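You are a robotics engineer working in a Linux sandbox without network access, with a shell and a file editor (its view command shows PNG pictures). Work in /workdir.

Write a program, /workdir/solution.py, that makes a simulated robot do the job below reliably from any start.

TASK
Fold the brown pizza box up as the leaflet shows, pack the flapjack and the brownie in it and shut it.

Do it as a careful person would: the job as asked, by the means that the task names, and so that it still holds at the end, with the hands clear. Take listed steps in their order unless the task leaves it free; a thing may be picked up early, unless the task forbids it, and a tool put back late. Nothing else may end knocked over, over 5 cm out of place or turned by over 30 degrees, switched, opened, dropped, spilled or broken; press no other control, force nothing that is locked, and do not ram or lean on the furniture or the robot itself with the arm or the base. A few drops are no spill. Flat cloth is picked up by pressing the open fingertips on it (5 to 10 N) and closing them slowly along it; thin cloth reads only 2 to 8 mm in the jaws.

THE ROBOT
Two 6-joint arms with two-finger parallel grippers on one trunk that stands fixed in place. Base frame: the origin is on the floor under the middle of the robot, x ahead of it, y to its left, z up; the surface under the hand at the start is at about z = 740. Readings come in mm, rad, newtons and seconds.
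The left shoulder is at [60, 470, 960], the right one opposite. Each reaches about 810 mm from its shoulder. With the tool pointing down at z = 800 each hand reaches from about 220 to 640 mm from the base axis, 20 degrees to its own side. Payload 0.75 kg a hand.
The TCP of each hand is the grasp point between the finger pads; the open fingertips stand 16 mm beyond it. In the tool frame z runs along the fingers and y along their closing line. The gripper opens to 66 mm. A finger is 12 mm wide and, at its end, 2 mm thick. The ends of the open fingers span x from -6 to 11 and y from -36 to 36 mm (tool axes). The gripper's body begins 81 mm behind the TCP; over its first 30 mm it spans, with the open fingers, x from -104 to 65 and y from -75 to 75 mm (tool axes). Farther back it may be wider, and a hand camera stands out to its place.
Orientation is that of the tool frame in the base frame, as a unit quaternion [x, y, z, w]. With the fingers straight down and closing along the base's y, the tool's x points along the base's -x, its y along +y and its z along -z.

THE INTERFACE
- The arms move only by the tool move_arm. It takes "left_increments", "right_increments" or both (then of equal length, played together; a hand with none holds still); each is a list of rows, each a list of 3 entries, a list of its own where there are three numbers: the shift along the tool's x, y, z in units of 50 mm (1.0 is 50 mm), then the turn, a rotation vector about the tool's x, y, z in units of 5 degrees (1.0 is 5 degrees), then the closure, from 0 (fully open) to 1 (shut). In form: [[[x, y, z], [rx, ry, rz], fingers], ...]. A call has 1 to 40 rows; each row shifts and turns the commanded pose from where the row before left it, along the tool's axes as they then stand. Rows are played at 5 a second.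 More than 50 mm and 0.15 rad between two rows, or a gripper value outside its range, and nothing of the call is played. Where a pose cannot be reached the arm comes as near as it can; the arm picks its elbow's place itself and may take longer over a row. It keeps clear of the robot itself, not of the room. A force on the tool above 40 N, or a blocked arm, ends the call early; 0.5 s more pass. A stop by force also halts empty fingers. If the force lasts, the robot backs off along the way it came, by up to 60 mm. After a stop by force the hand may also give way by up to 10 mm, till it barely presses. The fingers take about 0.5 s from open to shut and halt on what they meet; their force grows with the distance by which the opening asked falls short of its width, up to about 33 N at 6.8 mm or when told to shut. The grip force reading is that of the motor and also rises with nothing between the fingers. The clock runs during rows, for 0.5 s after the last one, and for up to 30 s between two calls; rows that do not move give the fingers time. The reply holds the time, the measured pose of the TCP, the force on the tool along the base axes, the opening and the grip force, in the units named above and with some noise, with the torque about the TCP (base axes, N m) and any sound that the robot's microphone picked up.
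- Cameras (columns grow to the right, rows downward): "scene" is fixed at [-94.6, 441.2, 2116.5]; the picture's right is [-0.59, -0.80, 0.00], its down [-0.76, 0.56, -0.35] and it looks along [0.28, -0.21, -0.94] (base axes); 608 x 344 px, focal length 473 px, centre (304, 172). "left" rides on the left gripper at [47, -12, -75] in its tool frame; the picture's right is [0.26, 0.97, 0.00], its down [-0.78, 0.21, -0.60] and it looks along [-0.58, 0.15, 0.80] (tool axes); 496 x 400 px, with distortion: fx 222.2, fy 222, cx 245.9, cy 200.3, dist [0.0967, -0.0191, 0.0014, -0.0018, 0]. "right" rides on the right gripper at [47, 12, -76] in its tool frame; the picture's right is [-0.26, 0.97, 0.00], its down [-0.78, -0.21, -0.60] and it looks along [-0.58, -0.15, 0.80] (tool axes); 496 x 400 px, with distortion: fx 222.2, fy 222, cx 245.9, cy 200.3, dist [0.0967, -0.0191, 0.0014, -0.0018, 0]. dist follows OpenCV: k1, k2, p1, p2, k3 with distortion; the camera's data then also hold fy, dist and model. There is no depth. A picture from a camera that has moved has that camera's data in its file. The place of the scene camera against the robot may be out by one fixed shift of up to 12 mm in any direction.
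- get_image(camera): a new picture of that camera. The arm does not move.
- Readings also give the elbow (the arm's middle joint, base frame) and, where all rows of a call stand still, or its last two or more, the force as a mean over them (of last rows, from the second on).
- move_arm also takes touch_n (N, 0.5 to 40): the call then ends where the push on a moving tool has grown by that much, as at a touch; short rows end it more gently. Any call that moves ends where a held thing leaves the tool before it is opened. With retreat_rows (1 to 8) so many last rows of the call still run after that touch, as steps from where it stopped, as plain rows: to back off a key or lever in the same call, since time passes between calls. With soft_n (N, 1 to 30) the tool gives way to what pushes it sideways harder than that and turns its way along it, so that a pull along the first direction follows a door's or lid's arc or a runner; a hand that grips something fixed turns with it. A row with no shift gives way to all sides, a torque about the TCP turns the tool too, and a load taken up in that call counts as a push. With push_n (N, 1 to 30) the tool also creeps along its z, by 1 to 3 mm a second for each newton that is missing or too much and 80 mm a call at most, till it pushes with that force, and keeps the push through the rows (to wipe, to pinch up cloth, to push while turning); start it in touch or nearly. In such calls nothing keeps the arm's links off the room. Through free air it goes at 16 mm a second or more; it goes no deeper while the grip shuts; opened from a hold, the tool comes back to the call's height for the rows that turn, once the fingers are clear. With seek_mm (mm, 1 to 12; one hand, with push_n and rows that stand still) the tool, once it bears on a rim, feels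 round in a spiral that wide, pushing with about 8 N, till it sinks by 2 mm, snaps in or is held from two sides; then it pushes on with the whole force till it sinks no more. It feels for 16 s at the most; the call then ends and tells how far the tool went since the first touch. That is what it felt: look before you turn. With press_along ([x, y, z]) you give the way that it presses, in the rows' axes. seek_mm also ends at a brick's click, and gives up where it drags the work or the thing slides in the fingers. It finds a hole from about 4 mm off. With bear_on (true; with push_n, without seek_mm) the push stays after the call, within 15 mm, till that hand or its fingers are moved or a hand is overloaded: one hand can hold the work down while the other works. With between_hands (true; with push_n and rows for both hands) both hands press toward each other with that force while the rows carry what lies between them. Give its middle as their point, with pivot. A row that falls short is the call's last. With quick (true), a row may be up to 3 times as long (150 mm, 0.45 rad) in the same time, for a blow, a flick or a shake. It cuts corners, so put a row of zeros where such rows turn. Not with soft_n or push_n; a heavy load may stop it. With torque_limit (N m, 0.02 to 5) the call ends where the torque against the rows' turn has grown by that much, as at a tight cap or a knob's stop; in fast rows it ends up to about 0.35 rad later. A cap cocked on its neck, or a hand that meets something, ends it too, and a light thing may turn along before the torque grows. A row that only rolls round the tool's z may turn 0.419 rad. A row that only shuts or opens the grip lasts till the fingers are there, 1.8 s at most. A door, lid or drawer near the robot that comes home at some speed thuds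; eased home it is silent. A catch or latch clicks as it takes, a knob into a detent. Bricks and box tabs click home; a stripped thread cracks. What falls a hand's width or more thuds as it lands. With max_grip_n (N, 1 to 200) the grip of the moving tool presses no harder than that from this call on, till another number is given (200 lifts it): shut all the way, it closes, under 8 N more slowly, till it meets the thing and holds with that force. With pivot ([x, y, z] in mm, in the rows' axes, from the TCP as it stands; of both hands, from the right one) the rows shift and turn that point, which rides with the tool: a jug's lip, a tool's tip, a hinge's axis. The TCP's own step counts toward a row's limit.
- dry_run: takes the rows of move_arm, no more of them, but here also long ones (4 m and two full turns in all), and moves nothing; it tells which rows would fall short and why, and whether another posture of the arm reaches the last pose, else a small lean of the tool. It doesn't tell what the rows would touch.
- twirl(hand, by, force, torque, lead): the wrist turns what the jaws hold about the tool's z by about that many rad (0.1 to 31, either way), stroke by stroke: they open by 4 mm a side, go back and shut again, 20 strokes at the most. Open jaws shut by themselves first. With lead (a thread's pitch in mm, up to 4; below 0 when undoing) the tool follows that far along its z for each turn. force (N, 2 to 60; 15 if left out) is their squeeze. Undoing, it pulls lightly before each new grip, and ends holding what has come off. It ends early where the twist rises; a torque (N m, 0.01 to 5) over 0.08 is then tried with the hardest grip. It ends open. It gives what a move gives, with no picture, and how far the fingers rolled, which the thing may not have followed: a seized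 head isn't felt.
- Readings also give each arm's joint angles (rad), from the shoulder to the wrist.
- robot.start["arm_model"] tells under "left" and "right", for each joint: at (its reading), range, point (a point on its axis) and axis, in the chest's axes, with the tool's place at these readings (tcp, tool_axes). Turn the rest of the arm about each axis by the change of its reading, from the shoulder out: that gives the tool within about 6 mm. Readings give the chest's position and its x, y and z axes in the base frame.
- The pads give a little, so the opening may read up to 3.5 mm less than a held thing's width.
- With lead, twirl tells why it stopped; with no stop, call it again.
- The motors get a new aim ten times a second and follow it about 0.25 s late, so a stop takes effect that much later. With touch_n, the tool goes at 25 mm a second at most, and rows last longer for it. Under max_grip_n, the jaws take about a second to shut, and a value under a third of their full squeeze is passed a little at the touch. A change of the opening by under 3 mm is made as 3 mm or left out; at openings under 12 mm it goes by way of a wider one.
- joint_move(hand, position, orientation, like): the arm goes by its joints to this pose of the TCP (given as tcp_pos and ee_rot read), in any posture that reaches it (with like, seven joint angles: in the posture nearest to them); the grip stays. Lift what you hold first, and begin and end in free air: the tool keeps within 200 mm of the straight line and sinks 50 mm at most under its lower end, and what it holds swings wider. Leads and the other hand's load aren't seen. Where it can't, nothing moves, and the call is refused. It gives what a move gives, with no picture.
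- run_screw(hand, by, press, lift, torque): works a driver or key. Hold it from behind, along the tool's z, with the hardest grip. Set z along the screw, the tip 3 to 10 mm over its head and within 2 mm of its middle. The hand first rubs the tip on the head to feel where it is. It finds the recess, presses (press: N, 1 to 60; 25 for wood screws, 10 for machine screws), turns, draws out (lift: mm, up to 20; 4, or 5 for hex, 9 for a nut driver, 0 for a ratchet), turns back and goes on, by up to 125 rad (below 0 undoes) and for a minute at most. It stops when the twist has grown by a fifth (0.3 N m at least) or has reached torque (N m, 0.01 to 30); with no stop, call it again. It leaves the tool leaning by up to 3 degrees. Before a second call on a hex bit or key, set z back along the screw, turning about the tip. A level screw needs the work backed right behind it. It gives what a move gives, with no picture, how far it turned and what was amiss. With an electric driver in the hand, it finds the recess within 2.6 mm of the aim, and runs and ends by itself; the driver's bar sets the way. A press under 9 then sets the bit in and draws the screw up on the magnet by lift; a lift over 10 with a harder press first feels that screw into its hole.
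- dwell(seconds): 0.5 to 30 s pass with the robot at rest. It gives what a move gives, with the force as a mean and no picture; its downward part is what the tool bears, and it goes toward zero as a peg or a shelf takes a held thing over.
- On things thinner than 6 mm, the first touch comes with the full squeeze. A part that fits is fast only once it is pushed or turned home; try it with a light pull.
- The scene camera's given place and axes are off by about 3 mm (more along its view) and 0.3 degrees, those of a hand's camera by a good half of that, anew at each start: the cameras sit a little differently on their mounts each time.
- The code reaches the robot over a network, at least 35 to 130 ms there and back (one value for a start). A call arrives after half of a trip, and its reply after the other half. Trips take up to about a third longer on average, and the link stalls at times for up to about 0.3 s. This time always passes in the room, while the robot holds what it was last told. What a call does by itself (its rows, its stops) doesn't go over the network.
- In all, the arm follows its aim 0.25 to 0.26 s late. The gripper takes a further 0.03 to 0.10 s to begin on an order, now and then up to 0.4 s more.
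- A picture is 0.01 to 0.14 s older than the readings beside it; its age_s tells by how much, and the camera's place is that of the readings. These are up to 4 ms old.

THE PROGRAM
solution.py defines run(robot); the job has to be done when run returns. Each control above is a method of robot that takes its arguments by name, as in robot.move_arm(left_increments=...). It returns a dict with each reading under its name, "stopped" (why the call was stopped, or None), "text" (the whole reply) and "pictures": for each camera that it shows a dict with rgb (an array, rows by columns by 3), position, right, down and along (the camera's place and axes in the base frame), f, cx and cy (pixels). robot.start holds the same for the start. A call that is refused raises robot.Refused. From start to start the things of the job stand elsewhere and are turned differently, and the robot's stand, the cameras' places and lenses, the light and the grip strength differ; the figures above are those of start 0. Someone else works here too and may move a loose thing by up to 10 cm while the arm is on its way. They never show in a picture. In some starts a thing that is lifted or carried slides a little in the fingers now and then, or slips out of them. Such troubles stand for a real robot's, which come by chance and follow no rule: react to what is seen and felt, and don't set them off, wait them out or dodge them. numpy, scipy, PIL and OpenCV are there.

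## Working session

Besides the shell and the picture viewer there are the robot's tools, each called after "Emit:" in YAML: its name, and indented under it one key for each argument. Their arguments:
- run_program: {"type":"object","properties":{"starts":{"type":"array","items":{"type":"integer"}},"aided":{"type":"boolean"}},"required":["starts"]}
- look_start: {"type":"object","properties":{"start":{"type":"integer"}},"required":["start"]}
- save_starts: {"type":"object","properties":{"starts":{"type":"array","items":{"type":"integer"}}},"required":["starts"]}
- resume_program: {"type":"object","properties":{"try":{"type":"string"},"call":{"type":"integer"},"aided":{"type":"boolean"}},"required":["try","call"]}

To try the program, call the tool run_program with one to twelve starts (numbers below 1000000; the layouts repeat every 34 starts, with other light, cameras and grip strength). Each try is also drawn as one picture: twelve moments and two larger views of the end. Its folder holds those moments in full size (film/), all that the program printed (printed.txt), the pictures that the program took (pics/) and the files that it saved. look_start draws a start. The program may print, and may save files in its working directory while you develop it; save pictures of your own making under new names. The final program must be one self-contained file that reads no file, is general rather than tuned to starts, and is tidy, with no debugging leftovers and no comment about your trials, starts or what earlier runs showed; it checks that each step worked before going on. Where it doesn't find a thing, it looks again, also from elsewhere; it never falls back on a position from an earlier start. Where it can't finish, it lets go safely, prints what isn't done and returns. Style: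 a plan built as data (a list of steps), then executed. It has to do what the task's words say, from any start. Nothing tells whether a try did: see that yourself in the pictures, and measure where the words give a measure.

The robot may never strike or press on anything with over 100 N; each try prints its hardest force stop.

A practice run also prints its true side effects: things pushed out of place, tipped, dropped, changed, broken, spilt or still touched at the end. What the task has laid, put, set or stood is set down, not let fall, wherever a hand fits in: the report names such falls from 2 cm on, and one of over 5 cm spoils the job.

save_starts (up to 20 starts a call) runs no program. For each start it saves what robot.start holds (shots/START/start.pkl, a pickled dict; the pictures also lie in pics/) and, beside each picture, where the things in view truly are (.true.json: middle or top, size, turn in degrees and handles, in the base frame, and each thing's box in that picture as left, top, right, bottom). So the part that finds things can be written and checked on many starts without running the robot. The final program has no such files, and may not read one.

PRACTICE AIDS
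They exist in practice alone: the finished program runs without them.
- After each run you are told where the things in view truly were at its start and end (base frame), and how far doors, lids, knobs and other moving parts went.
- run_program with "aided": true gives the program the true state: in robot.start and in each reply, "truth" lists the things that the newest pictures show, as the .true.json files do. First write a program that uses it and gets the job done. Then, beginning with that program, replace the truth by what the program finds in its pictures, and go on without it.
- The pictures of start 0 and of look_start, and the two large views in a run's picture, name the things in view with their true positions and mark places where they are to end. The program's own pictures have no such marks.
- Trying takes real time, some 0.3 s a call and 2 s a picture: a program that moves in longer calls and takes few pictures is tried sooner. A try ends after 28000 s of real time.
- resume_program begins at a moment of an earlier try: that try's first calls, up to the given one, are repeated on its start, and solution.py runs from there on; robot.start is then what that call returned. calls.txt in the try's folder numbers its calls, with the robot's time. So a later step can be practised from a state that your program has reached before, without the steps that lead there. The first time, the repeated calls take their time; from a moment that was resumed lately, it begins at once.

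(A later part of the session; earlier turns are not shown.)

```bash
cd /workdir && cat src/f_roles.py src/g_steps.py | head -c 29000
```

```text
# ---------------------------------------------------------------- sharing a step out between the hands

ENOUGH = 25.0                          # room to spare beyond this counts no more
UP = np.array([0, 0, 1.])


@dataclass
class Role:
    """One manner in which a hand can do its part of a step: named beats, each a list of waypoints."""
    beats: dict                        # in the box's frame
    cost: float = 0
    elsewhere: dict = field(default_factory=dict)      # beats in the base frame


class Part:
    """All roles for one part of a step, boiled down to key poses."""

    def __init__(self, roles, course, touched):
        obstacles = raised_balls(course, without=touched)
        self.roles = list(roles)
        self.keys, last = [], None     # (beat, index)
        for beat, ways in self.roles[0].beats.items():
            for k, way in enumerate(ways):
                if last is None or k == len(ways) - 1 or norm(to_vector(inv(last) @ way.pose)) > 30:
                    self.keys.append((beat, k))
                    last = way.pose
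        self.gaps = [self.roles[0].beats[beat][k].gap for beat, k in self.keys]
        ways = [[role.beats[beat][k] for beat, k in self.keys] for role in self.roles]
        balls = placed(np.array([[way.pose for way in row] for row in ways]), np.array(list(map(hand_balls, self.gaps))))
        poses = np.array([[shift(*np.divide(way.load, STIFFNESS)) @ way.pose for way in row] for row in ways])
        room = np.minimum(apart(balls, obstacles).min((1, 2)) + (6 if touched else -3),
                          (balls @ [0, 0, 1, -1])[..., UPPER_HAND].min((1, 2)))
        fit = room > 0
        self.roles = [role for role, good in zip(self.roles, fit) if good]
        self.poses, self.balls, self.room = poses[fit], balls[fit], np.minimum(2 * room[fit], ENOUGH)
        self.costs = np.array([role.cost for role in self.roles])

    def fitness(self, arm, room, pose):
        """For each role, its postures and how much the arm has to spare in it with the box at that pose."""
        q, slack = arm.solve(pose @ self.poses)
        spare = np.minimum(slack.min(1), self.room)
        spare[abs(np.diff(q, axis=1)).max((1, 2)) > 120] = -1
        able = spare > 0
        if able.any():
            near = room.clearance(placed(pose, self.balls[able].reshape(-1, 4))).reshape(able.sum(), -1)
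            spare[able] = np.minimum(spare[able], near.min(1))
        return q, spare

    def moments(self, other, order):
        """Pairs of own and other keys: the one hand moves while the other stands where it last stopped."""
        times = [[order.index(beat) for beat, _ in part.keys] for part in (self, other)]
        pairs = [(i, np.searchsorted(times[1], t) - 1) for i, t in enumerate(times[0]) if times[1][0] < t < times[1][-1]]
        pairs += [(np.searchsorted(times[0], t) - 1, j) for j, t in enumerate(times[1]) if times[0][0] < t < times[0][-1]]
        return pairs


@dataclass
class Cast:
    """Which arm takes the leading role, and the roles of the other arm."""
    spare: float
    arm: Arm
    roles: list


class Casting:
    """Finds the best cast of a step for any place of the box."""

    def __init__(self, rig, step, angles):
        self.rig = rig
        leading, *helping = step.parts(angles)
        course = [angles | change for change in step.course]
        self.lead = Part(leading, course, step.touched)
        self.helps = [Part(roles, course, touched) for roles, touched in helping]
        self.moments = [self.lead.moments(part, step.order) for part in self.helps]
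        self.between = [np.min([[apart(part.balls[:, j], balls[i]).min(1) for balls in self.lead.balls]
                                for i, j in moments], 0) - 10 for part, moments in zip(self.helps, self.moments)]
        low = self.lead.balls.reshape(-1, 4)
        self.floor = np.vstack([low[low[:, 2] - low[:, 3] < BAR.thickness + 4], floor_balls(course)])
        self.reach = {arm: np.array([self.reach_elsewhere(arm, role) for role in self.lead.roles]) for arm in rig.arms}

    def reach_elsewhere(self, arm, role):
        poses = np.array([way.pose for ways in role.elsewhere.values() for way in ways]).reshape(-1, 4, 4)
        room = self.rig.room.clearance(placed(poses, hand_balls(OPEN)))
        return min(arm.solve(poses)[1].min(initial=ENOUGH), room.min(initial=ENOUGH))

    def best(self, place):
        pose, room, best = on_table(*place), self.rig.room, Cast(0, None, [])
        for arm in self.rig.arms:
            q, spare = self.lead.fitness(arm, room, pose)
            spare = np.minimum(spare, self.reach[arm]) - self.lead.costs
            if spare.max() <= best.spare:
                continue
            helps = [part.fitness(self.rig.other(arm), room, pose) for part in self.helps]
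            for k in np.argsort(-spare)[:8]:
                if spare[k] <= best.spare:
                    break
                chosen = [self.partner(n, arm, k, q[k], *fit, best.spare) for n, fit in enumerate(helps)]
                total = min([spare[k]] + [score for score, _ in chosen])
                if total > best.spare:
                    best = Cast(total, arm, [self.lead.roles[k]] + [role for _, role in chosen])
        return best

    def partner(self, n, arm, k, lead_q, q, spare, least):
        """The role for a helping part that goes best with the leading role k, and its score."""
        part, other, best = self.helps[n], self.rig.other(arm), (least, None)
        own, theirs = np.array(self.moments[n]).T
        bound = np.minimum(spare, self.between[n][k]) - part.costs
        tries = [j for j in np.argsort(-bound)[:12] if bound[j] > least]
        if tries:
            lead = arm.balls(lead_q[own], OPEN)
            for j, balls in zip(tries, other.balls(q[tries][:, theirs], 0)):
                if bound[j] > best[0]:
                    near = min(min(apart(a[ARM], b).min(), apart(b[ARM], a).min()) for a, b in zip(lead, balls))
                    best = max(best, (min(bound[j], near - 15), part.roles[j]), key=lambda pair: pair[0])
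        return best


def raised_balls(course, without=()):
    """Balls along the panels that stand up at some time, in the box's frame."""
    balls = np.vstack([BOX.balls(BOX.state(angles), without) for angles in course]) - [0, 0, TABLE, 0]
    return np.vstack([balls[balls[:, 2] > 12], [0, 0, -1e3, 0]])


def floor_balls(course):
    """Balls along the panels that come as low as a bar's top at some time, in the box's frame."""
    balls = np.vstack([BOX.balls(BOX.state(angles)) for angles in course]) - [0, 0, TABLE, 0]
    return balls[balls[:, 2] < BAR.thickness + 8]


class Hand:
    """An arm at work in a role."""

    def __init__(self, rig, arm, role):
        self.rig, self.arm, self.role = rig, arm, role
        self.frame = rig.room.box.pose

    def come(self, beat, look=True):
        """Go to where the beat begins and take a fresh look at the box from there."""
        box, first = self.rig.room.box, self.role.beats[beat][0]
        self.rig.travel_to(self.arm, box.pose @ first.pose, first.gap)
        if look:
            self.rig.confirm(self.arm, box)
        self.frame = box.pose

    def play(self, beat, braced_by=None):
        self.follow(self.role.beats[beat], braced_by)

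    def follow(self, ways, braced_by=None):
        """A hand that holds the box meanwhile leans against the push."""
        rows = {self.arm: [], **({braced_by.arm: []} if braced_by else {})}
        for way in ways:
            own = self.arm.rows([way.within(self.frame)])
            rows[self.arm] += own
            if braced_by:
                holder = braced_by.arm
                rows[holder] += holder.brace(np.r_[-.6 * self.arm.load[:2], holder.load[2]], len(own))
        self.rig.play(rows)

    @property
    def lag(self):
        """From where the fingers were meant to be to where they are, in the box's axes."""
        return self.frame[:3, :3].T @ (self.arm.tip - self.arm.forward(self.arm.goal))[:3, 3]

    def feel(self, beat, direction, braced_by=None):
        """Play a beat that ends against something, and shift the role to where that was met."""
        self.play(beat, braced_by)
        off = self.lag @ direction
        self.frame = self.frame @ shift(*off * direction)
        return off

    def hold_down(self, force, look=True):
        """Press on the box till the arm's own reading shows about that force."""
        self.come('hold', look)
        self.feel('hold', UP)
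        way = self.role.beats['hold'][-1]
        for _ in range(3):
            missing = force - self.arm.force[2]
            if abs(missing) > 2:
                way = replace(way, load=way.load - .7 * missing * UP, rest=2)
                self.follow([way])


# ---------------------------------------------------------------- the steps

SIDES = {'right': 1, 'left': -1}
FRONT = ('front wall', 'wall top', 'inner wall')
FRONT_EARS = ('right front ear', 'left front ear')
WALLS = ('right wall', 'left wall')
LID = ('back wall', 'lid', 'flap', 'right wing', 'left wing')
SPRING_BACK = .585                     # a crease that is held for SETTING seconds keeps this share of its angle
SETTING = 7
HOVER = 100.0


def leaning(lean, side, flip):
    """Fingers down, leaning toward x and toward y; the jaws close along x."""
    return turn('y', -lean) @ turn('x', side) @ pointing(0, 0, 90 * flip)


def rear_tip(hand, gap):
    """The lowest corner of the rear finger of a leaning hand, in the hand's own frame."""
    return shift(-5 * np.sign(round(hand[2, 0], 1)), -np.sign(hand[0, 1]) * gap / 2)


def on_arc(angle, radius, height=0.0):
    """x and z of a point on a panel that is folded up by the angle, in the frame of its crease."""
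    return -radius * cos(angle), height + radius * sin(angle)


def push(angle, inward, onward):
    """A force on a panel that is folded up by the angle: toward its crease, and round it."""
    return inward * cos(angle) + onward * sin(angle), 0, onward * cos(angle) - inward * sin(angle)


def within(pose, **beats):
    return {beat: [way.within(pose) for way in ways] for beat, ways in beats.items()}


def pressing(spots):
    """Roles that hold the box down with shut fingers on one of the spots."""
    for spot, azimuth, tilt, roll in itertools.product(spots, range(0, 360, 45), (15, 33, 50), range(0, 360, 90)):
        above, near, on = (shift(*spot, z) @ pointing(azimuth, tilt, roll) for z in (HOVER, CARD + 9, CARD))
        yield Role({'hold': [Way(above, 0), Way(near, 0), Way(on, 0, -3 * UP, pace=3), Way(on, 0, -12 * UP, rest=2)],
                    'let go': [Way(on, 0, -6 * UP), Way(near, 0, pace=5), Way(above, 0)]}, cost=tilt / 20)


def pinch(angles, panel, side, u, v, tilt, flip):
    """The hand astride an upright panel at a point of the blank; a tilt above zero points it toward the lid."""
    part = shift(z=-TABLE) @ BOX.parts(BOX.state(angles))[BOX.names.index(panel)]
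    return part @ shift(side * u, v, CARD / 2) @ turn('z', 90 + side * (90 - tilt)) @ turn('y', 90) @ turn('z', 90 * flip)


def standing_walls(angles):
    return [(wall, side) for wall, side in zip(WALLS, SIDES.values()) if angles[wall] > 70]


def wall_grips(angles, places, tilts):
    """Poses astride the side walls that stand."""
    for (wall, side), v, tilt, flip in itertools.product(standing_walls(angles), places, tilts, (1, -1)):
        yield pinch(angles, wall, side, 86.5 + 32 + abs(tilt) / 8, v, tilt, flip)


def taking(pose, gap=44):
    return [Way(shift(z=65) @ pose, gap), Way(pose, gap), Way(pose, 0, rest=3)]


def leaving(pose, gap=30):
    return [Way(pose, gap, rest=2), Way(shift(z=65) @ pose, gap)]


def check_pinch(hand):
    if not 1 < hand.arm.width < 6:
        raise Trouble(f'the {hand.arm.name} hand has no card in it')


class Step:
    title = ''
    order = ()                         # of the beats of all its parts
    touched = ()                       # the panels that the leading hand may touch
    course = [{}]                      # angles that the box goes through; the last are the result
    mishaps = []                       # angles that it may be left with instead
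    supports = np.zeros((0, 2))        # points in the box's frame that need the table under them
    focus = (0, 0)                     # the point from above which the result shows

    def parts(self, angles):
        """The roles for the leading hand; then for each part of the other hand its roles and what they touch."""
        raise NotImplementedError

    def perform(self, rig, *hands):
        raise NotImplementedError

    def done(self, rig):
        raise NotImplementedError


class Crease(Step):
    """Lift a flat panel by its edge, and bend it so far over that it springs back to the angle wanted."""
    order = ('hold', 'touch', 'push', 'flick', 'reach', 'bend', 'back', 'let go')

    def __init__(self, panel, length, angle, least, carried=()):
        self.title, self.panel, self.length = f'fold up the {panel}', panel, length
        self.angle, self.least, self.peak, self.reached = angle, least, angle / SPRING_BACK, None
        self.touched, self.crease = (panel, *carried), BOX.panels[panel].crease
        self.course = [{panel: a} for a in (60, 120, self.peak)] + [{panel: angle} | dict.fromkeys(carried, -30)]
        self.mishaps = [{panel: a} | dict.fromkeys(carried, 0) for a in (0, 20, 40, 65)]
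        self.supports = apply(self.crease, np.array([[-length - 10, 0, 0], [100, 0, 0]]))[:, :2]
        self.focus = self.supports[1]

    def parts(self, angles):
        spots = apply(self.crease, with_column(grid([100, 125], [-25, 25]), 0))[:, :2]
        return [(self.lifting(angles.get(self.panel, 0), side, flip) for side in (-35, -25, -15, 15, 25, 35)
                 for flip in (1, -1)), (pressing(spots), ())]

    def lifting(self, start, side, flip):
        hand, edge, radius = leaning(9, side, flip), self.length, self.length - 12

        def at(x, z, gap=OPEN, **more):
            return Way(shift(x, 0, z) @ hand @ inv(rear_tip(hand, gap)), gap, **more)

        def on_face(angle, force, gap=22, **more):
            return at(*on_arc(angle - atan(CARD / 2, radius), radius, CARD / 2), gap, load=push(angle, 0, force), **more)

        def under_edge(angle):
            x, z = on_arc(angle, edge)
            return at(x + 1, max(z - 14, 1), load=(4, 0, 1.5 * (z > 15)), pace=6)

        outside, rest, beats = -edge - 11, self.peak * SPRING_BACK, {}
        above = at(outside, HOVER - 10)
        if start < 10:
            beats = dict(
                touch=[above, at(outside, 12), at(outside, 0, load=(0, 0, -6), pace=4, rest=1)],
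                push=[at(outside + 2, 0, load=(0, 0, -2)), at(-edge, 0, load=(0, 0, -2), pace=3),
                      at(-edge, 0, load=push(0, 9, 0)), at(-edge, 0, load=push(0, 17, 0), rest=1)],
                flick=[at(*on_arc(a, edge), load=push(a, 17, min(4, a / 3) + 1.5)) for a in np.linspace(0, 50, 9)[1:]])
            above, start = at(*on_arc(42, edge + 30)), 20
        arc = [under_edge(a) for a in (15, 25, 35, 45, 60, 75) if a > min(start - 12, 50)]
        return Role(within(
            self.crease, **beats,
            reach=[above, at(outside - 4, 40), at(outside, on_arc(max(start - 12, 0), edge)[1] / 2 + 1, pace=10)],
            bend=arc + [on_face(88, 4, rest=1)] + [on_face(a, 4, pace=8) for a in np.linspace(88, self.peak - 12, 7)[1:]]
            + [on_face(self.peak, 4, pace=4, rest=1)],
            back=[on_face(a, 0) for a in np.linspace(self.peak, rest, 6)[1:]]
            + [on_face(rest - 24, 0, 44), at(on_arc(rest - 24, radius)[0], HOVER - 10, 44)]), cost=abs(abs(side) - 22) / 6)

    def finger(self, hand):
        """At what angle about the crease the rear fingertip is, and how far from the crease."""
        tip = inv(hand.frame @ self.crease) @ hand.arm.tip
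        x, _, z = (tip @ rear_tip(tip, hand.arm.gap))[:3, 3] - [0, 0, CARD / 2]
        return atan(z, -x) + atan(CARD / 2, np.hypot(x, z)), np.hypot(x, z)

    def perform(self, rig, hand, holder):
        holder.hold_down(26)
        if 'flick' in hand.role.beats:
            hand.come('touch')
            hand.feel('touch', UP)
            if hand.feel('push', self.crease[:3, 0], holder) > 9:
                raise Trouble('the finger rode over the edge')
            hand.play('flick', holder)
            if self.finger(hand)[1] < self.length - 9:
                raise Trouble('the finger slipped off the edge')
        else:
            hand.come('reach')
        hand.play('reach', holder)
        hand.play('bend', holder)
        for force in range(6, 25, 2):
            if self.finger(hand)[0] > self.peak - 2:
                break
            load = self.crease[:3, :3] @ push(self.peak, 0, force)
            hand.follow([replace(hand.role.beats['bend'][-1], load=load)], holder)
        rig.wait(SETTING)
        self.reached = self.finger(hand)[0]
        hand.play('back', holder)
        holder.play('let go')

    def done(self, rig):
        angle = rig.room.box.angles[self.panel]
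        if self.reached and self.angle / 2 < angle < self.least:
            self.peak = min(self.reached + (self.angle - angle) / SPRING_BACK, self.peak + 8, 168)
        self.reached = None
        return angle >= self.least


class Ear(Step):
    """Pinch an ear from above and twist it in."""
    order = ('hold', 'take', 'twist', 'back', 'let go')

    def __init__(self, side, end):
        self.panel, self.side, self.end = f'{side} {end} ear', SIDES[side], 1 if end == 'back' else -1
        self.title, self.touched, self.twisted = f'fold in the {self.panel}', (self.panel,), False
        self.wall = f'{side} wall'
        self.course = [{self.panel: a, self.wall: 90} for a in (138, 80)]
        self.mishaps = [{self.panel: a} for a in (-45, -15, 15)]

    def parts(self, angles):
        spots = grid([-45 * self.side], [-180, -40, 40, 130])
        return [(self.twisting(angles, tilt, flip) for tilt in (-15, 0, 15) for flip in (1, -1)), (pressing(spots), ())]

    def twisting(self, angles, tilt, flip):
        def at(angle, wall=90):
            return pinch({self.panel: angle, self.wall: wall}, self.panel, self.side, 86.5 + 30, self.end * (88.3 + 40),
                         tilt, flip)

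        start = angles[self.panel]
        return Role({'take': taking(at(start, angles[self.wall]), 58),
                     'twist': [Way(at(a), 0) for a in np.linspace(start, 138, 16)[1:]],
                     'back': [Way(at(a), 0) for a in np.linspace(138, 80, 6)[1:]] + leaving(at(80))}, abs(tilt) / 2)

    def perform(self, rig, hand, holder):
        holder.hold_down(18)
        hand.come('take')
        hand.play('take')
        check_pinch(hand)
        hand.play('twist')
        rig.wait(SETTING)
        check_pinch(hand)
        self.twisted = True
        hand.play('back')
        holder.play('let go')

    def done(self, rig):
        return self.twisted and rig.room.box.angles[self.panel] > 55


class RaiseFront(Step):
    """Tip the box up by a side wall, put a finger under the front and fold that up at its lowest crease."""
    title = 'fold up the front wall'
    order = ('take', 'tip', 'under', 'lower', 'hold', 'fold', 'back', 'let go')
    touched = FRONT
    course = [{'front wall': a} for a in (20, 92, 48)]
    mishaps = [{'front wall': a} for a in (0, 15, 30)]
    supports = np.array([[0, -150.]])
    focus = (0, -40)

    def parts(self, angles):
        return [(self.folding(side, flip) for side in (-30, -15, 0, 15, 30) for flip in (1, -1)),
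                (map(self.tipping, wall_grips(angles, (-20, 10, 40), (-40, -20, 0))), WALLS),
                (pressing(grid([-25, 25], [0, 35])), ())]

    @staticmethod
    def tipping(grip):
        lid_end = shift(y=372)
        return Role({'take': taking(grip), 'tip': [Way(lid_end @ turn('x', -4.5) @ inv(lid_end) @ grip, 0, pace=6)],
                     'lower': [Way(shift(z=2) @ grip, 0, pace=6)] + leaving(shift(z=2) @ grip, 44)})

    @staticmethod
    def folding(side, flip):
        def at(x, z, lean, **more):
            hand = leaning(lean, side, flip)
            return Way(shift(x, 0, z) @ hand @ inv(rear_tip(hand, OPEN)), **more)

        return Role(within(
            BOX.panels['front wall'].crease,
            under=[at(-175, 60, 50), at(-165, 8, 50), at(-100, 8, 50, pace=10), at(-95, 18, 50, pace=10)],
            fold=[at(*on_arc(a, r), lean, pace=10)
                  for a, r, lean in ((25, 95, 45), (45, 92, 35), (60, 90, 25), (75, 90, 15), (92, 90, 10))],
            back=[at(*on_arc(a, r), 10) for a, r in ((70, 90), (45, 105), (42, 150))] + [at(-130, 140, 10)]),
            cost=abs(side) / 8)

    def perform(self, rig, hand, lifter, holder):
        hand.come('under')
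        lifter.come('take')
        lifter.play('take')
        check_pinch(lifter)
        lifter.play('tip')
        check_pinch(lifter)
        hand.play('under')
        lifter.play('lower')
        holder.hold_down(20, look=False)
        hand.play('fold')
        rig.wait(3)
        hand.play('back')
        holder.play('let go')

    def done(self, rig):
        return rig.room.box.angles['front wall'] > 36


class RollFront(Step):
    """Roll the inner wall over the front ears, then squeeze and rock it till its tabs click into the base."""
    title = 'roll the inner wall over and lock it'
    order = ('hold', 'roll', 'clasp', 'let go', 'squeeze', 'rock', 'leave')
    touched = FRONT + FRONT_EARS
    course = [dict(zip(FRONT, (90, 80, 100))) | dict.fromkeys(FRONT_EARS + WALLS, 90)]
    mishaps = [dict(zip(FRONT, angles)) for angles in ((48, 0, 0), (52, 30, 15), (52, 54, 32), (55, 50, 60))]
    focus = (0, -40)
    clicked = False

    def parts(self, angles):
        return [(self.rolling(side, flip) for side in (-20, -10, 0, 10, 20) for flip in (1, -1)),
                (pressing(grid([-25, 25], [35, 70])), ())]

    @staticmethod
    def rolling(side, flip):
        def ahead(x, z, lean, load=(0, 0, 0), pace=8):
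            return Way(shift(x, 0, z) @ leaning(lean, side, flip) @ shift(y=-flip * OPEN / 2), OPEN, load, pace)

        def astride(x, z, lean, gap, **more):
            return Way(shift(x, 0, z) @ leaning(lean, side, flip), gap, **more)

        over = [ahead(*on_arc(90 + a, 24, 58.6), 25 if a < 30 else 15, np.add(push(90 + a, 0, 6), (2, 0, 0)))
                for a in range(20, 121, 20)]
        return Role(within(
            BOX.panels['front wall'].crease,
            roll=[ahead(-110, 140, 25), ahead(-95, 70, 25, pace=20), ahead(-50, 75, 25, (2, 0, 0)),
                  ahead(-3, 82.6, 25, (4, 0, 0)), *over, ahead(28, 36, 8, (0, 0, -4)), ahead(28, 28, 4, (0, 0, -3))],
            clasp=[astride(8, 24, 0, 40, rest=1), astride(13, 26, 0, 29, rest=1)],
            squeeze=[astride(7, 24, -15, 29, pace=3), astride(7, 24, -15, 0, load=(0, 0, -4), rest=3)],
            rock=[astride(x, 24, lean, 0, load=(0, 0, -4), rest=2)
                  for lean, x in ((-10, 5), (-5, 4), (0, 3.5), (4, 3.5), (-5, 3), (-12, 1))],
            leave=[astride(3.5, 24, 0, 0)] + leaving(astride(3.5, 24, 0, 0).pose, 26)), cost=abs(side) / 4)

    def perform(self, rig, hand, holder):
        holder.hold_down(22)
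        hand.come('roll')
        rig.heard = ''
        hand.play('roll', holder)
        hand.play('clasp', holder)
        holder.play('let go')
        rig.room.box.expect_angles(self.course[-1], 5)
        rig.go_home(holder.arm)
        hand.play('squeeze')
        for _ in range(4):
            hand.play('rock')
            if 'click' in rig.heard:
                self.clicked = True
                break
        hand.play('leave')

    def done(self, rig):
        return rig.room.box.angles['front wall'] > 80


def on_lid(back_wall, lid, along, off=0.0):
    """The point so far along the lid from its crease and so far off its outer face."""
    pose = (shift(0, 91.5, CARD / 2) @ turn('x', back_wall) @ shift(y=57) @ turn('x', lid)
            @ shift(0, along, -CARD / 2 - off))
    return shift(*pose[:3, 3])


class Shut(Step):
    """One hand pushes the lid up and over; the other curls the flap in behind the front wall and presses the lid home."""
    title = 'shut the lid'
    order = ('take', 'start', 'raise', 'free', 'lower', 'catch', 'block', 'tuck', 'press', 'off', 'leave')
    touched = LID
    course = [{'back wall': b, 'lid': a} for b, a in ((30, 5), (60, 10), (90, 20), (90, 45))] + [
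        {'back wall': 89, 'lid': 92, 'flap': 87, 'right back ear': 90, 'left back ear': 90}]
    mishaps = [{'back wall': b, 'lid': a} for b, a in ((0, 0), (15, 2), (45, 10), (50, 30), (85, 45), (85, 65), (88, 78))]

    def parts(self, angles):
        return [(self.pushing(angles['flap'], side, roll) for side in range(-40, 41, 10) for roll in range(0, 360, 45)),
                (map(self.steadying, wall_grips(angles, (-45, -30), (45, 55))), WALLS + LID),
                ((self.tucking(side, flip) for side in (-20, -10, 0, 10, 20) for flip in (1, -1)), LID)]

    @staticmethod
    def steadying(grip):
        back = grip @ shift(z=-90)
        return Role({'take': [Way(back, 30), Way(grip, 30), Way(grip, 0, (0, 0, -2), rest=3)],
                     'free': [Way(grip, 26, rest=2), Way(back, 26)]})

    @staticmethod
    def pushing(flap, side, roll):
        def at(point, tilt, **more):
            return Way(point @ turn('x', -tilt) @ turn('y', side) @ pointing(-90, 0, roll), 0, **more)

        def under_flap(angle):
            point = shift(0, 91.5, CARD / 2) @ turn('x', angle) @ shift(y=230.5) @ turn('x', flap) @ shift(0, 22, -5)
            return at(shift(*point[:3, 3]), 55, pace=12)

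        return Role({
            'start': [at(shift(0, 390, HOVER), 55), at(shift(0, 380, 16), 55), *map(under_flap, range(0, 41, 8))],
            'raise': [*map(under_flap, (30, 20, 10)), at(shift(0, 360, 17), 55), at(shift(0, 295, 17), 55, pace=12)]
            + [at(on_lid(*pose), tilt, pace=12)
               for *pose, tilt in ((40, 8, 145, 60), (80, 14, 135, 55), (90, 20, 130, 50), (90, 42, 128, 45))],
            'lower': [at(on_lid(90, 52, 110), 50, pace=8), at(on_lid(90, 62, 95), 55, pace=8)],
            'block': [at(on_lid(90, 62, 80, 20), 55), at(shift(0, 125, 100), 50), at(shift(0, 125, 45), 35),
                      at(shift(0, 96, 45), 30, pace=10)],
            'leave': [at(shift(0, 125, 45), 30), at(shift(0, 135, HOVER + 20), 30)]}, cost=abs(side) / 8)

    @staticmethod
    def tucking(side, flip):
        def at(short, tilt, gap, onward=0, down=0):
            upper = on_lid(90, 90 - short, 143.5)
            return Way(upper @ turn('z', 90) @ leaning(tilt, side, flip) @ shift(y=-flip * gap / 2), gap,
                       (0, onward, -down), pace=8)

        first = at(38, 30, OPEN)
        return Role({
            'catch': [Way(shift(0, -90, 50) @ first.pose), replace(first, pace=20), at(25, 30, OPEN, 0, 2)],
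            'tuck': [at(24, 33, 52, 2, 2), at(22, 35, 39, 3, 3), at(16, 41, 39, 3, 3), at(12, 44, 39, 3, 3),
                     at(12, 25, 50, 0, 3), at(11, 12, OPEN, 0, 3)],
            'press': [at(5, 10, OPEN, 0, 4), at(0, 10, OPEN, 0, 6)],
            'off': [at(3, 10, OPEN), replace(at(28, 10, OPEN), pace=20)]}, cost=abs(side) / 4)

    def perform(self, rig, pusher, steadier, tucker):
        steadier.come('take')
        steadier.play('take')
        check_pinch(steadier)
        pusher.come('start')
        pusher.play('start')
        rig.wait(4)
        pusher.play('raise')
        rig.wait(4)
        steadier.play('free')
        pusher.play('lower')
        rig.room.box.expect_angles({'back wall': 90, 'lid': 66}, 5)
        tucker.come('catch', look=False)
        tucker.play('catch')
        pusher.play('block')
        tucker.play('tuck', pusher)
        tucker.play('press', pusher)
        rig.wait(8)
        tucker.play('off')
        pusher.play('leave')

    def done(self, rig):
        angles = rig.room.box.angles
        return angles['back wall'] + angles['lid'] > 175
```

```bash
cd /workdir && cat src/f_roles.py src/g_steps.py | tail -c +29001; cat src/h_plan.py src/i_look.py
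```

```text
# ---------------------------------------------------------------- where the box has to lie

SPACING = np.array([20, 30, 8.])       # of the places that are weighed: x, y, yaw
SWING = np.array([1, 1, 4.])           # mm that a change of x, y and yaw counts as
LEAST_SPARE = 2.0
BAR_GAP = 20.0                         # a bar that comes nearer than this to the work is in its way
DRAG_TURN = .06                        # degrees that the flat blank can be turned for each mm that it is dragged


def thinned(balls, cell):
    return balls[np.unique(np.round(balls[:, :3] / cell), axis=0, return_index=True)[1]]


def box_room(room, course, places, supports=np.zeros((0, 2))):
    """How much room the box has at each of the places, while it goes through these angles."""
    poses = on_table(*places.T)
    spare = room.support(apply(poses, with_column(grid([-66, 66], [-70, 130]), 0))).min(1)
    spare = np.minimum(spare, room.support(apply(poses, with_column(supports, 0))).min(1, initial=np.inf))
    balls = thinned(np.vstack([BOX.balls(BOX.state(angles)) for angles in course]) - [0, 0, TABLE, 0], 16)
    for some in np.array_split(np.flatnonzero(spare > 0), len(places) // 500 + 1):
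        world = placed(poses[some], balls)
        spare[some] = np.minimum(spare[some], room.clearance(world, low=balls[:, 2] < 25).min(1))
    return spare


def bar_gap(bar_poses, floor, box_poses):
    """The gap between a bar and some balls that lie in the box's frame, as seen from above."""
    points = apply(inv(box_poses) @ bar_poses, with_column(BAR.border[0], 0))
    return cKDTree(floor[:, :2]).query(points[..., :2])[0].min(-1)


def crowding(bars, floor, places, gap=BAR_GAP):
    """For each bar and each place of the box, whether the bar is in the way of those balls."""
    return np.array([bar_gap(bar.pose, floor, on_table(*places.T)) < gap for bar in bars], bool).reshape(len(bars), len(places))


def in_the_way(bar, floor, places):
    """Whether those balls come too near the bar at one place of the box, or on its way along several."""
    gaps = bar_gap(bar.pose, floor, on_table(*places.T))
    return gaps.min() < min(BAR_GAP - 6, gaps[0] - 3 if len(places) > 1 else np.inf)


class Stations:
    """Weighs the places on the table for each step, and picks a row of them that takes few moves of the box."""

    def __init__(self, rig):
        self.rig, self.known = rig, {}
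        axes = [np.arange(240, 750, SPACING[0]), np.arange(-360, 421, SPACING[1]),
                rig.room.box.state[2] + np.arange(-88, 89, SPACING[2])]
        self.places, self.shape = grid(*axes), tuple(map(len, axes))

    def spare(self, casting, step, angles, places):
        room = box_room(self.rig.room, [angles | change for change in step.course], places, step.supports)
        return np.array([min(spare, casting.best(place).spare) if spare > 0 else 0 for place, spare in zip(places, room)])

    def weighed(self, step, angles):
        """The places that are free before the step, in numbered regions, what each has to spare for the step,
        and the floor that the step needs."""
        key = step, isinstance(step, Pack) and tuple(np.round(step.bar.state / 10))
            casting, free = Casting(self.rig, step, angles), box_room(self.rig.room, [angles], self.places) > 3
            regions = ndimage.label(free.reshape(self.shape), np.ones((3, 3, 3)))[0].ravel()
            spare = np.zeros(len(free))
            spare[free] = self.spare(casting, step, angles, self.places[free])
            self.known[key] = regions, spare, casting.floor

    def choose(self, steps, moves):
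        """A place for each of the steps. The more moves the first has had, the less another is worth."""
        here, angles, bars = self.rig.room.box.state[:3], self.rig.room.box.angles, list(self.rig.room.bars)
        places = np.vstack([self.places, here])
        reached, total, crowded, history = np.array([len(self.places)]), np.zeros(1), np.zeros((len(bars), 1), bool), []
        for step in steps:
            regions, spare, floor = self.weighed(step, angles)
            regions = np.r_[regions, regions[self.nearest_free(regions, here)]]
            staying = reached[-1] == len(self.places)
            spare = np.r_[spare, self.spare(Casting(self.rig, step, angles), step, angles, here[None]) if staying else 0]
            able = np.flatnonzero(spare >= LEAST_SPARE)
            far = cdist(places[able] * SWING, places[reached] * SWING)
            possible = (regions[able, None] == regions[reached]) & (able[:, None] < len(self.places))
            if not standing_walls(angles):
                turned = abs(places[able, None, 2] - places[reached, 2])
                possible &= turned < SPACING[2] / 2 + DRAG_TURN * cdist(places[able, :2], places[reached, :2])
            moving = np.where(possible, 3 + far / 150 + (0 if history else 2 * moves), np.inf)
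            gaps = np.where(able < len(self.places), BAR_GAP + 10, BAR_GAP)
            crowds = crowding(bars, floor, places[able], gaps)
            parking = np.einsum('b,bn,bm->nm', [bar.parking for bar in bars], crowds, ~crowded)
            costs = total + np.where(far < 1e-6, 0, moving) + parking
            if not np.isfinite(costs).any():
                raise Trouble(f'no place on the table to {step.title}')
            history.append((able, costs.argmin(1)))
            crowded = crowded[:, costs.argmin(1)] | crowds
            reached, total = able, costs.min(1) + np.maximum(16 - spare[able], 0) ** 2 / 20
            angles = angles | step.course[-1]
        k, row = total.argmin(), []
        for able, before in reversed(history):
            row.insert(0, places[able[k]])
            k = before[k]
        return row

    def needs(self, steps, row):
        """In turn, the floor that each move of the box and each step needs, and the box's places meanwhile."""
        place, angles, needs = self.rig.room.box.state[:3], self.rig.room.box.angles, []
        for step, station in zip(steps, row):
            if not np.allclose(place, station):
                needs.append((floor_balls([angles]), self.path(step, angles, place, station)))
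            needs.append((self.weighed(step, angles)[2], station[None]))
            place, angles = station, angles | step.course[-1]
        return needs

    def nearest_free(self, regions, place):
        return np.where(regions > 0, norm((self.places - place) * SWING, axis=1), np.inf).argmin()

    def path(self, step, angles, start, end):
        """Places that lead from one place to another, in straight stretches, and round the bars if that can be."""
        room, floor = self.rig.room, floor_balls([angles])
        free = self.places[self.weighed(step, angles)[0] > 0]
        hindrance = 1 + 8 * crowding(room.bars, floor, free).sum(0)
        a, b = cKDTree(free / SPACING).query_pairs(1.8, output_type='ndarray').T
        lengths = norm((free[a] - free[b]) * SWING, axis=1) * (hindrance[a] + hindrance[b])
        k, last = (norm((free - place) * SWING, axis=1).argmin() for place in (start, end))
        toward, corners = dijkstra(coo_matrix((lengths, (a, b)), (len(free),) * 2), False, last, True)[1], []
        while k >= 0:
            corners.append(free[k])
            k = toward[k]
        corners, path = corners + [end], [start]
        avoided = [bar for bar in room.bars if not crowding([bar], floor, np.array(corners[2:] + [end]), BAR_GAP - 6).any()]
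        while corners:
            for k in reversed(range(len(corners))):
                line = np.linspace(path[-1], corners[k], int(norm((corners[k] - path[-1]) * SWING) / 15) + 2)
                spare = box_room(room, [angles], line)
                if spare.min() > min(3, spare[0] - 1) and not any(in_the_way(bar, floor, line) for bar in avoided):
                    break
            path, corners = path + list(line[1:]), corners[k + 1:]


# ---------------------------------------------------------------- keeping track of the things

ASIDE = [(0, 0), (-130, 0), (0, 130), (0, -130)]       # where to look from, one after another
WORK_MIDDLE = np.array([400, 100, TABLE])


def varied(postures, count, start):
    """So many postures that differ as much as can be, in a handy order."""
    weight = np.array([2, 2, 2, 1, 1.5, .7])
    chosen = [postures[norm(postures - start, axis=1).argmin()]]
    while len(chosen) < count:
        chosen.append(postures[cdist(postures * weight, np.array(chosen) * weight).min(1).argmax()])
    tours = [[chosen[0], *rest] for rest in itertools.permutations(chosen[1:])]
    return min(tours, key=lambda tour: norm(np.diff(tour, axis=0), axis=1).sum())


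def look_around(rig, target, count):
    """Views of the target, so many from each hand."""
    views = []
    for arm in rig.arms:
        for far in range(380, 700, 50):
            postures = rig.viewpoints(arm, target, [far, far + 60], [0, 15, 28, 40, 50])
            if len(postures) > 60:
                break
        for q in varied(postures, count, arm.goal) if len(postures) else []:
            with suppress(Trouble):
                rig.travel(arm, q, OPEN)
                views.append(rig.look(arm))
        rig.go_home(arm)
    return views


def survey(rig):
    """Find the blank, calibrate both arms on it, and find the leaflet and the bars."""
    room, pictures = rig.room, rig.robot.start['pictures']
    first = [View(pictures['scene'])] + [View(pictures[arm.name], arm) for arm in rig.arms]
    for arm in sorted(rig.arms, key=lambda arm: -arm.tip[2, 3]):
        rig.go_home(arm)
    for attempt in range(3):
        scene = rig.look()
        views = look_around(rig, WORK_MIDDLE, 2) if attempt else first
        room.box = find_box([scene] + views, {}, np.arange(-180, 180, 6.), LOOSE)
        if room.box:
            views = look_around(rig, apply(room.box.pose, np.array([[0, 20, 0]]))[0], 6)
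            if calibrate(rig.arms, views, room.box):
                room.leaflet = find_leaflet(table_map([scene] + views))
                if room.leaflet is not None:
                    break
    else:
        raise Trouble('the blank and the leaflet were not both found')
    rig.wait(.5)
    for arm in rig.arms:
        arm.sync()
    room.bars = seek_bars(rig, [scene] + views, 2)


def seek_bars(rig, views, count):
    """So many bars that lie outside the box. Looks along the table till it has them."""
    for along in (-400, -150, 100, 350, None):
        bars = find_bars(views, rig.room, count)
        if len(bars) == count:
            return bars
        if along is not None:
            views = views + [rig.look_over(apply(rig.room.leaflet, np.array([[-230, along, 0]]))[0], height=400)]
    raise Trouble('a bar was not found')


def seek_box(rig, guesses):
    """Find the box anew, folded as in one of the guesses."""
    box = rig.room.box
    for aside in ASIDE:
        views = [rig.look(), rig.look_over(apply(box.pose, np.array([[0, 60, 0]]))[0], aside, 450)]
        for guess in guesses:
            found = find_box(views, box.angles | guess, box.state[2] + np.arange(-60, 61, 6.), TIGHT)
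            if found:
                box.expect_place(found.state[:3], 8, 3)
                return
    raise Trouble('the box was not found')


def inspect(rig, guesses, focus=(0, 0)):
    """Find out by looking where the box lies, which guess about its angles holds, and how large they are."""
    box = rig.room.box
    for attempt in range(2):
        beliefs, scores = [], np.zeros(len(guesses))
        for guess in guesses:
            belief = Thing(BOX, box.state[:3])
            belief.loosen(10, 3)
            belief.expect_angles({name: angle for name, angle in box.angles.items() if abs(angle) > 3}, 3)
            belief.expect_angles(guess, 12)
            beliefs.append(belief)
        for aside in ASIDE[:3]:
            view = rig.look_over(apply(box.pose, np.array([[*focus, 0]]))[0], aside)
            fits = [fit_outline(view, BOX, belief.state, belief.cov, TIGHT, WIDE[2:]) for belief in beliefs]
            if max(fit.share for fit in fits) < .6:
                continue
            for belief, fit in zip(beliefs, fits):
                belief.state, belief.cov = fit.state, fit.cov
            scores += [2 * fit.hits - fit.due for fit in fits]
            best = beliefs[scores.argmax()]
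            rivals = [score for score, belief in zip(scores, beliefs) if abs(belief.state - best.state).max() > 25]
            if scores.max() > max(rivals, default=0) + 10:
                break
        if scores.max() > 0:
            box.state, box.cov = best.state, best.cov
            return
        if attempt == 0:
            seek_box(rig, guesses)
    raise Trouble('the box does not look as it should')
```

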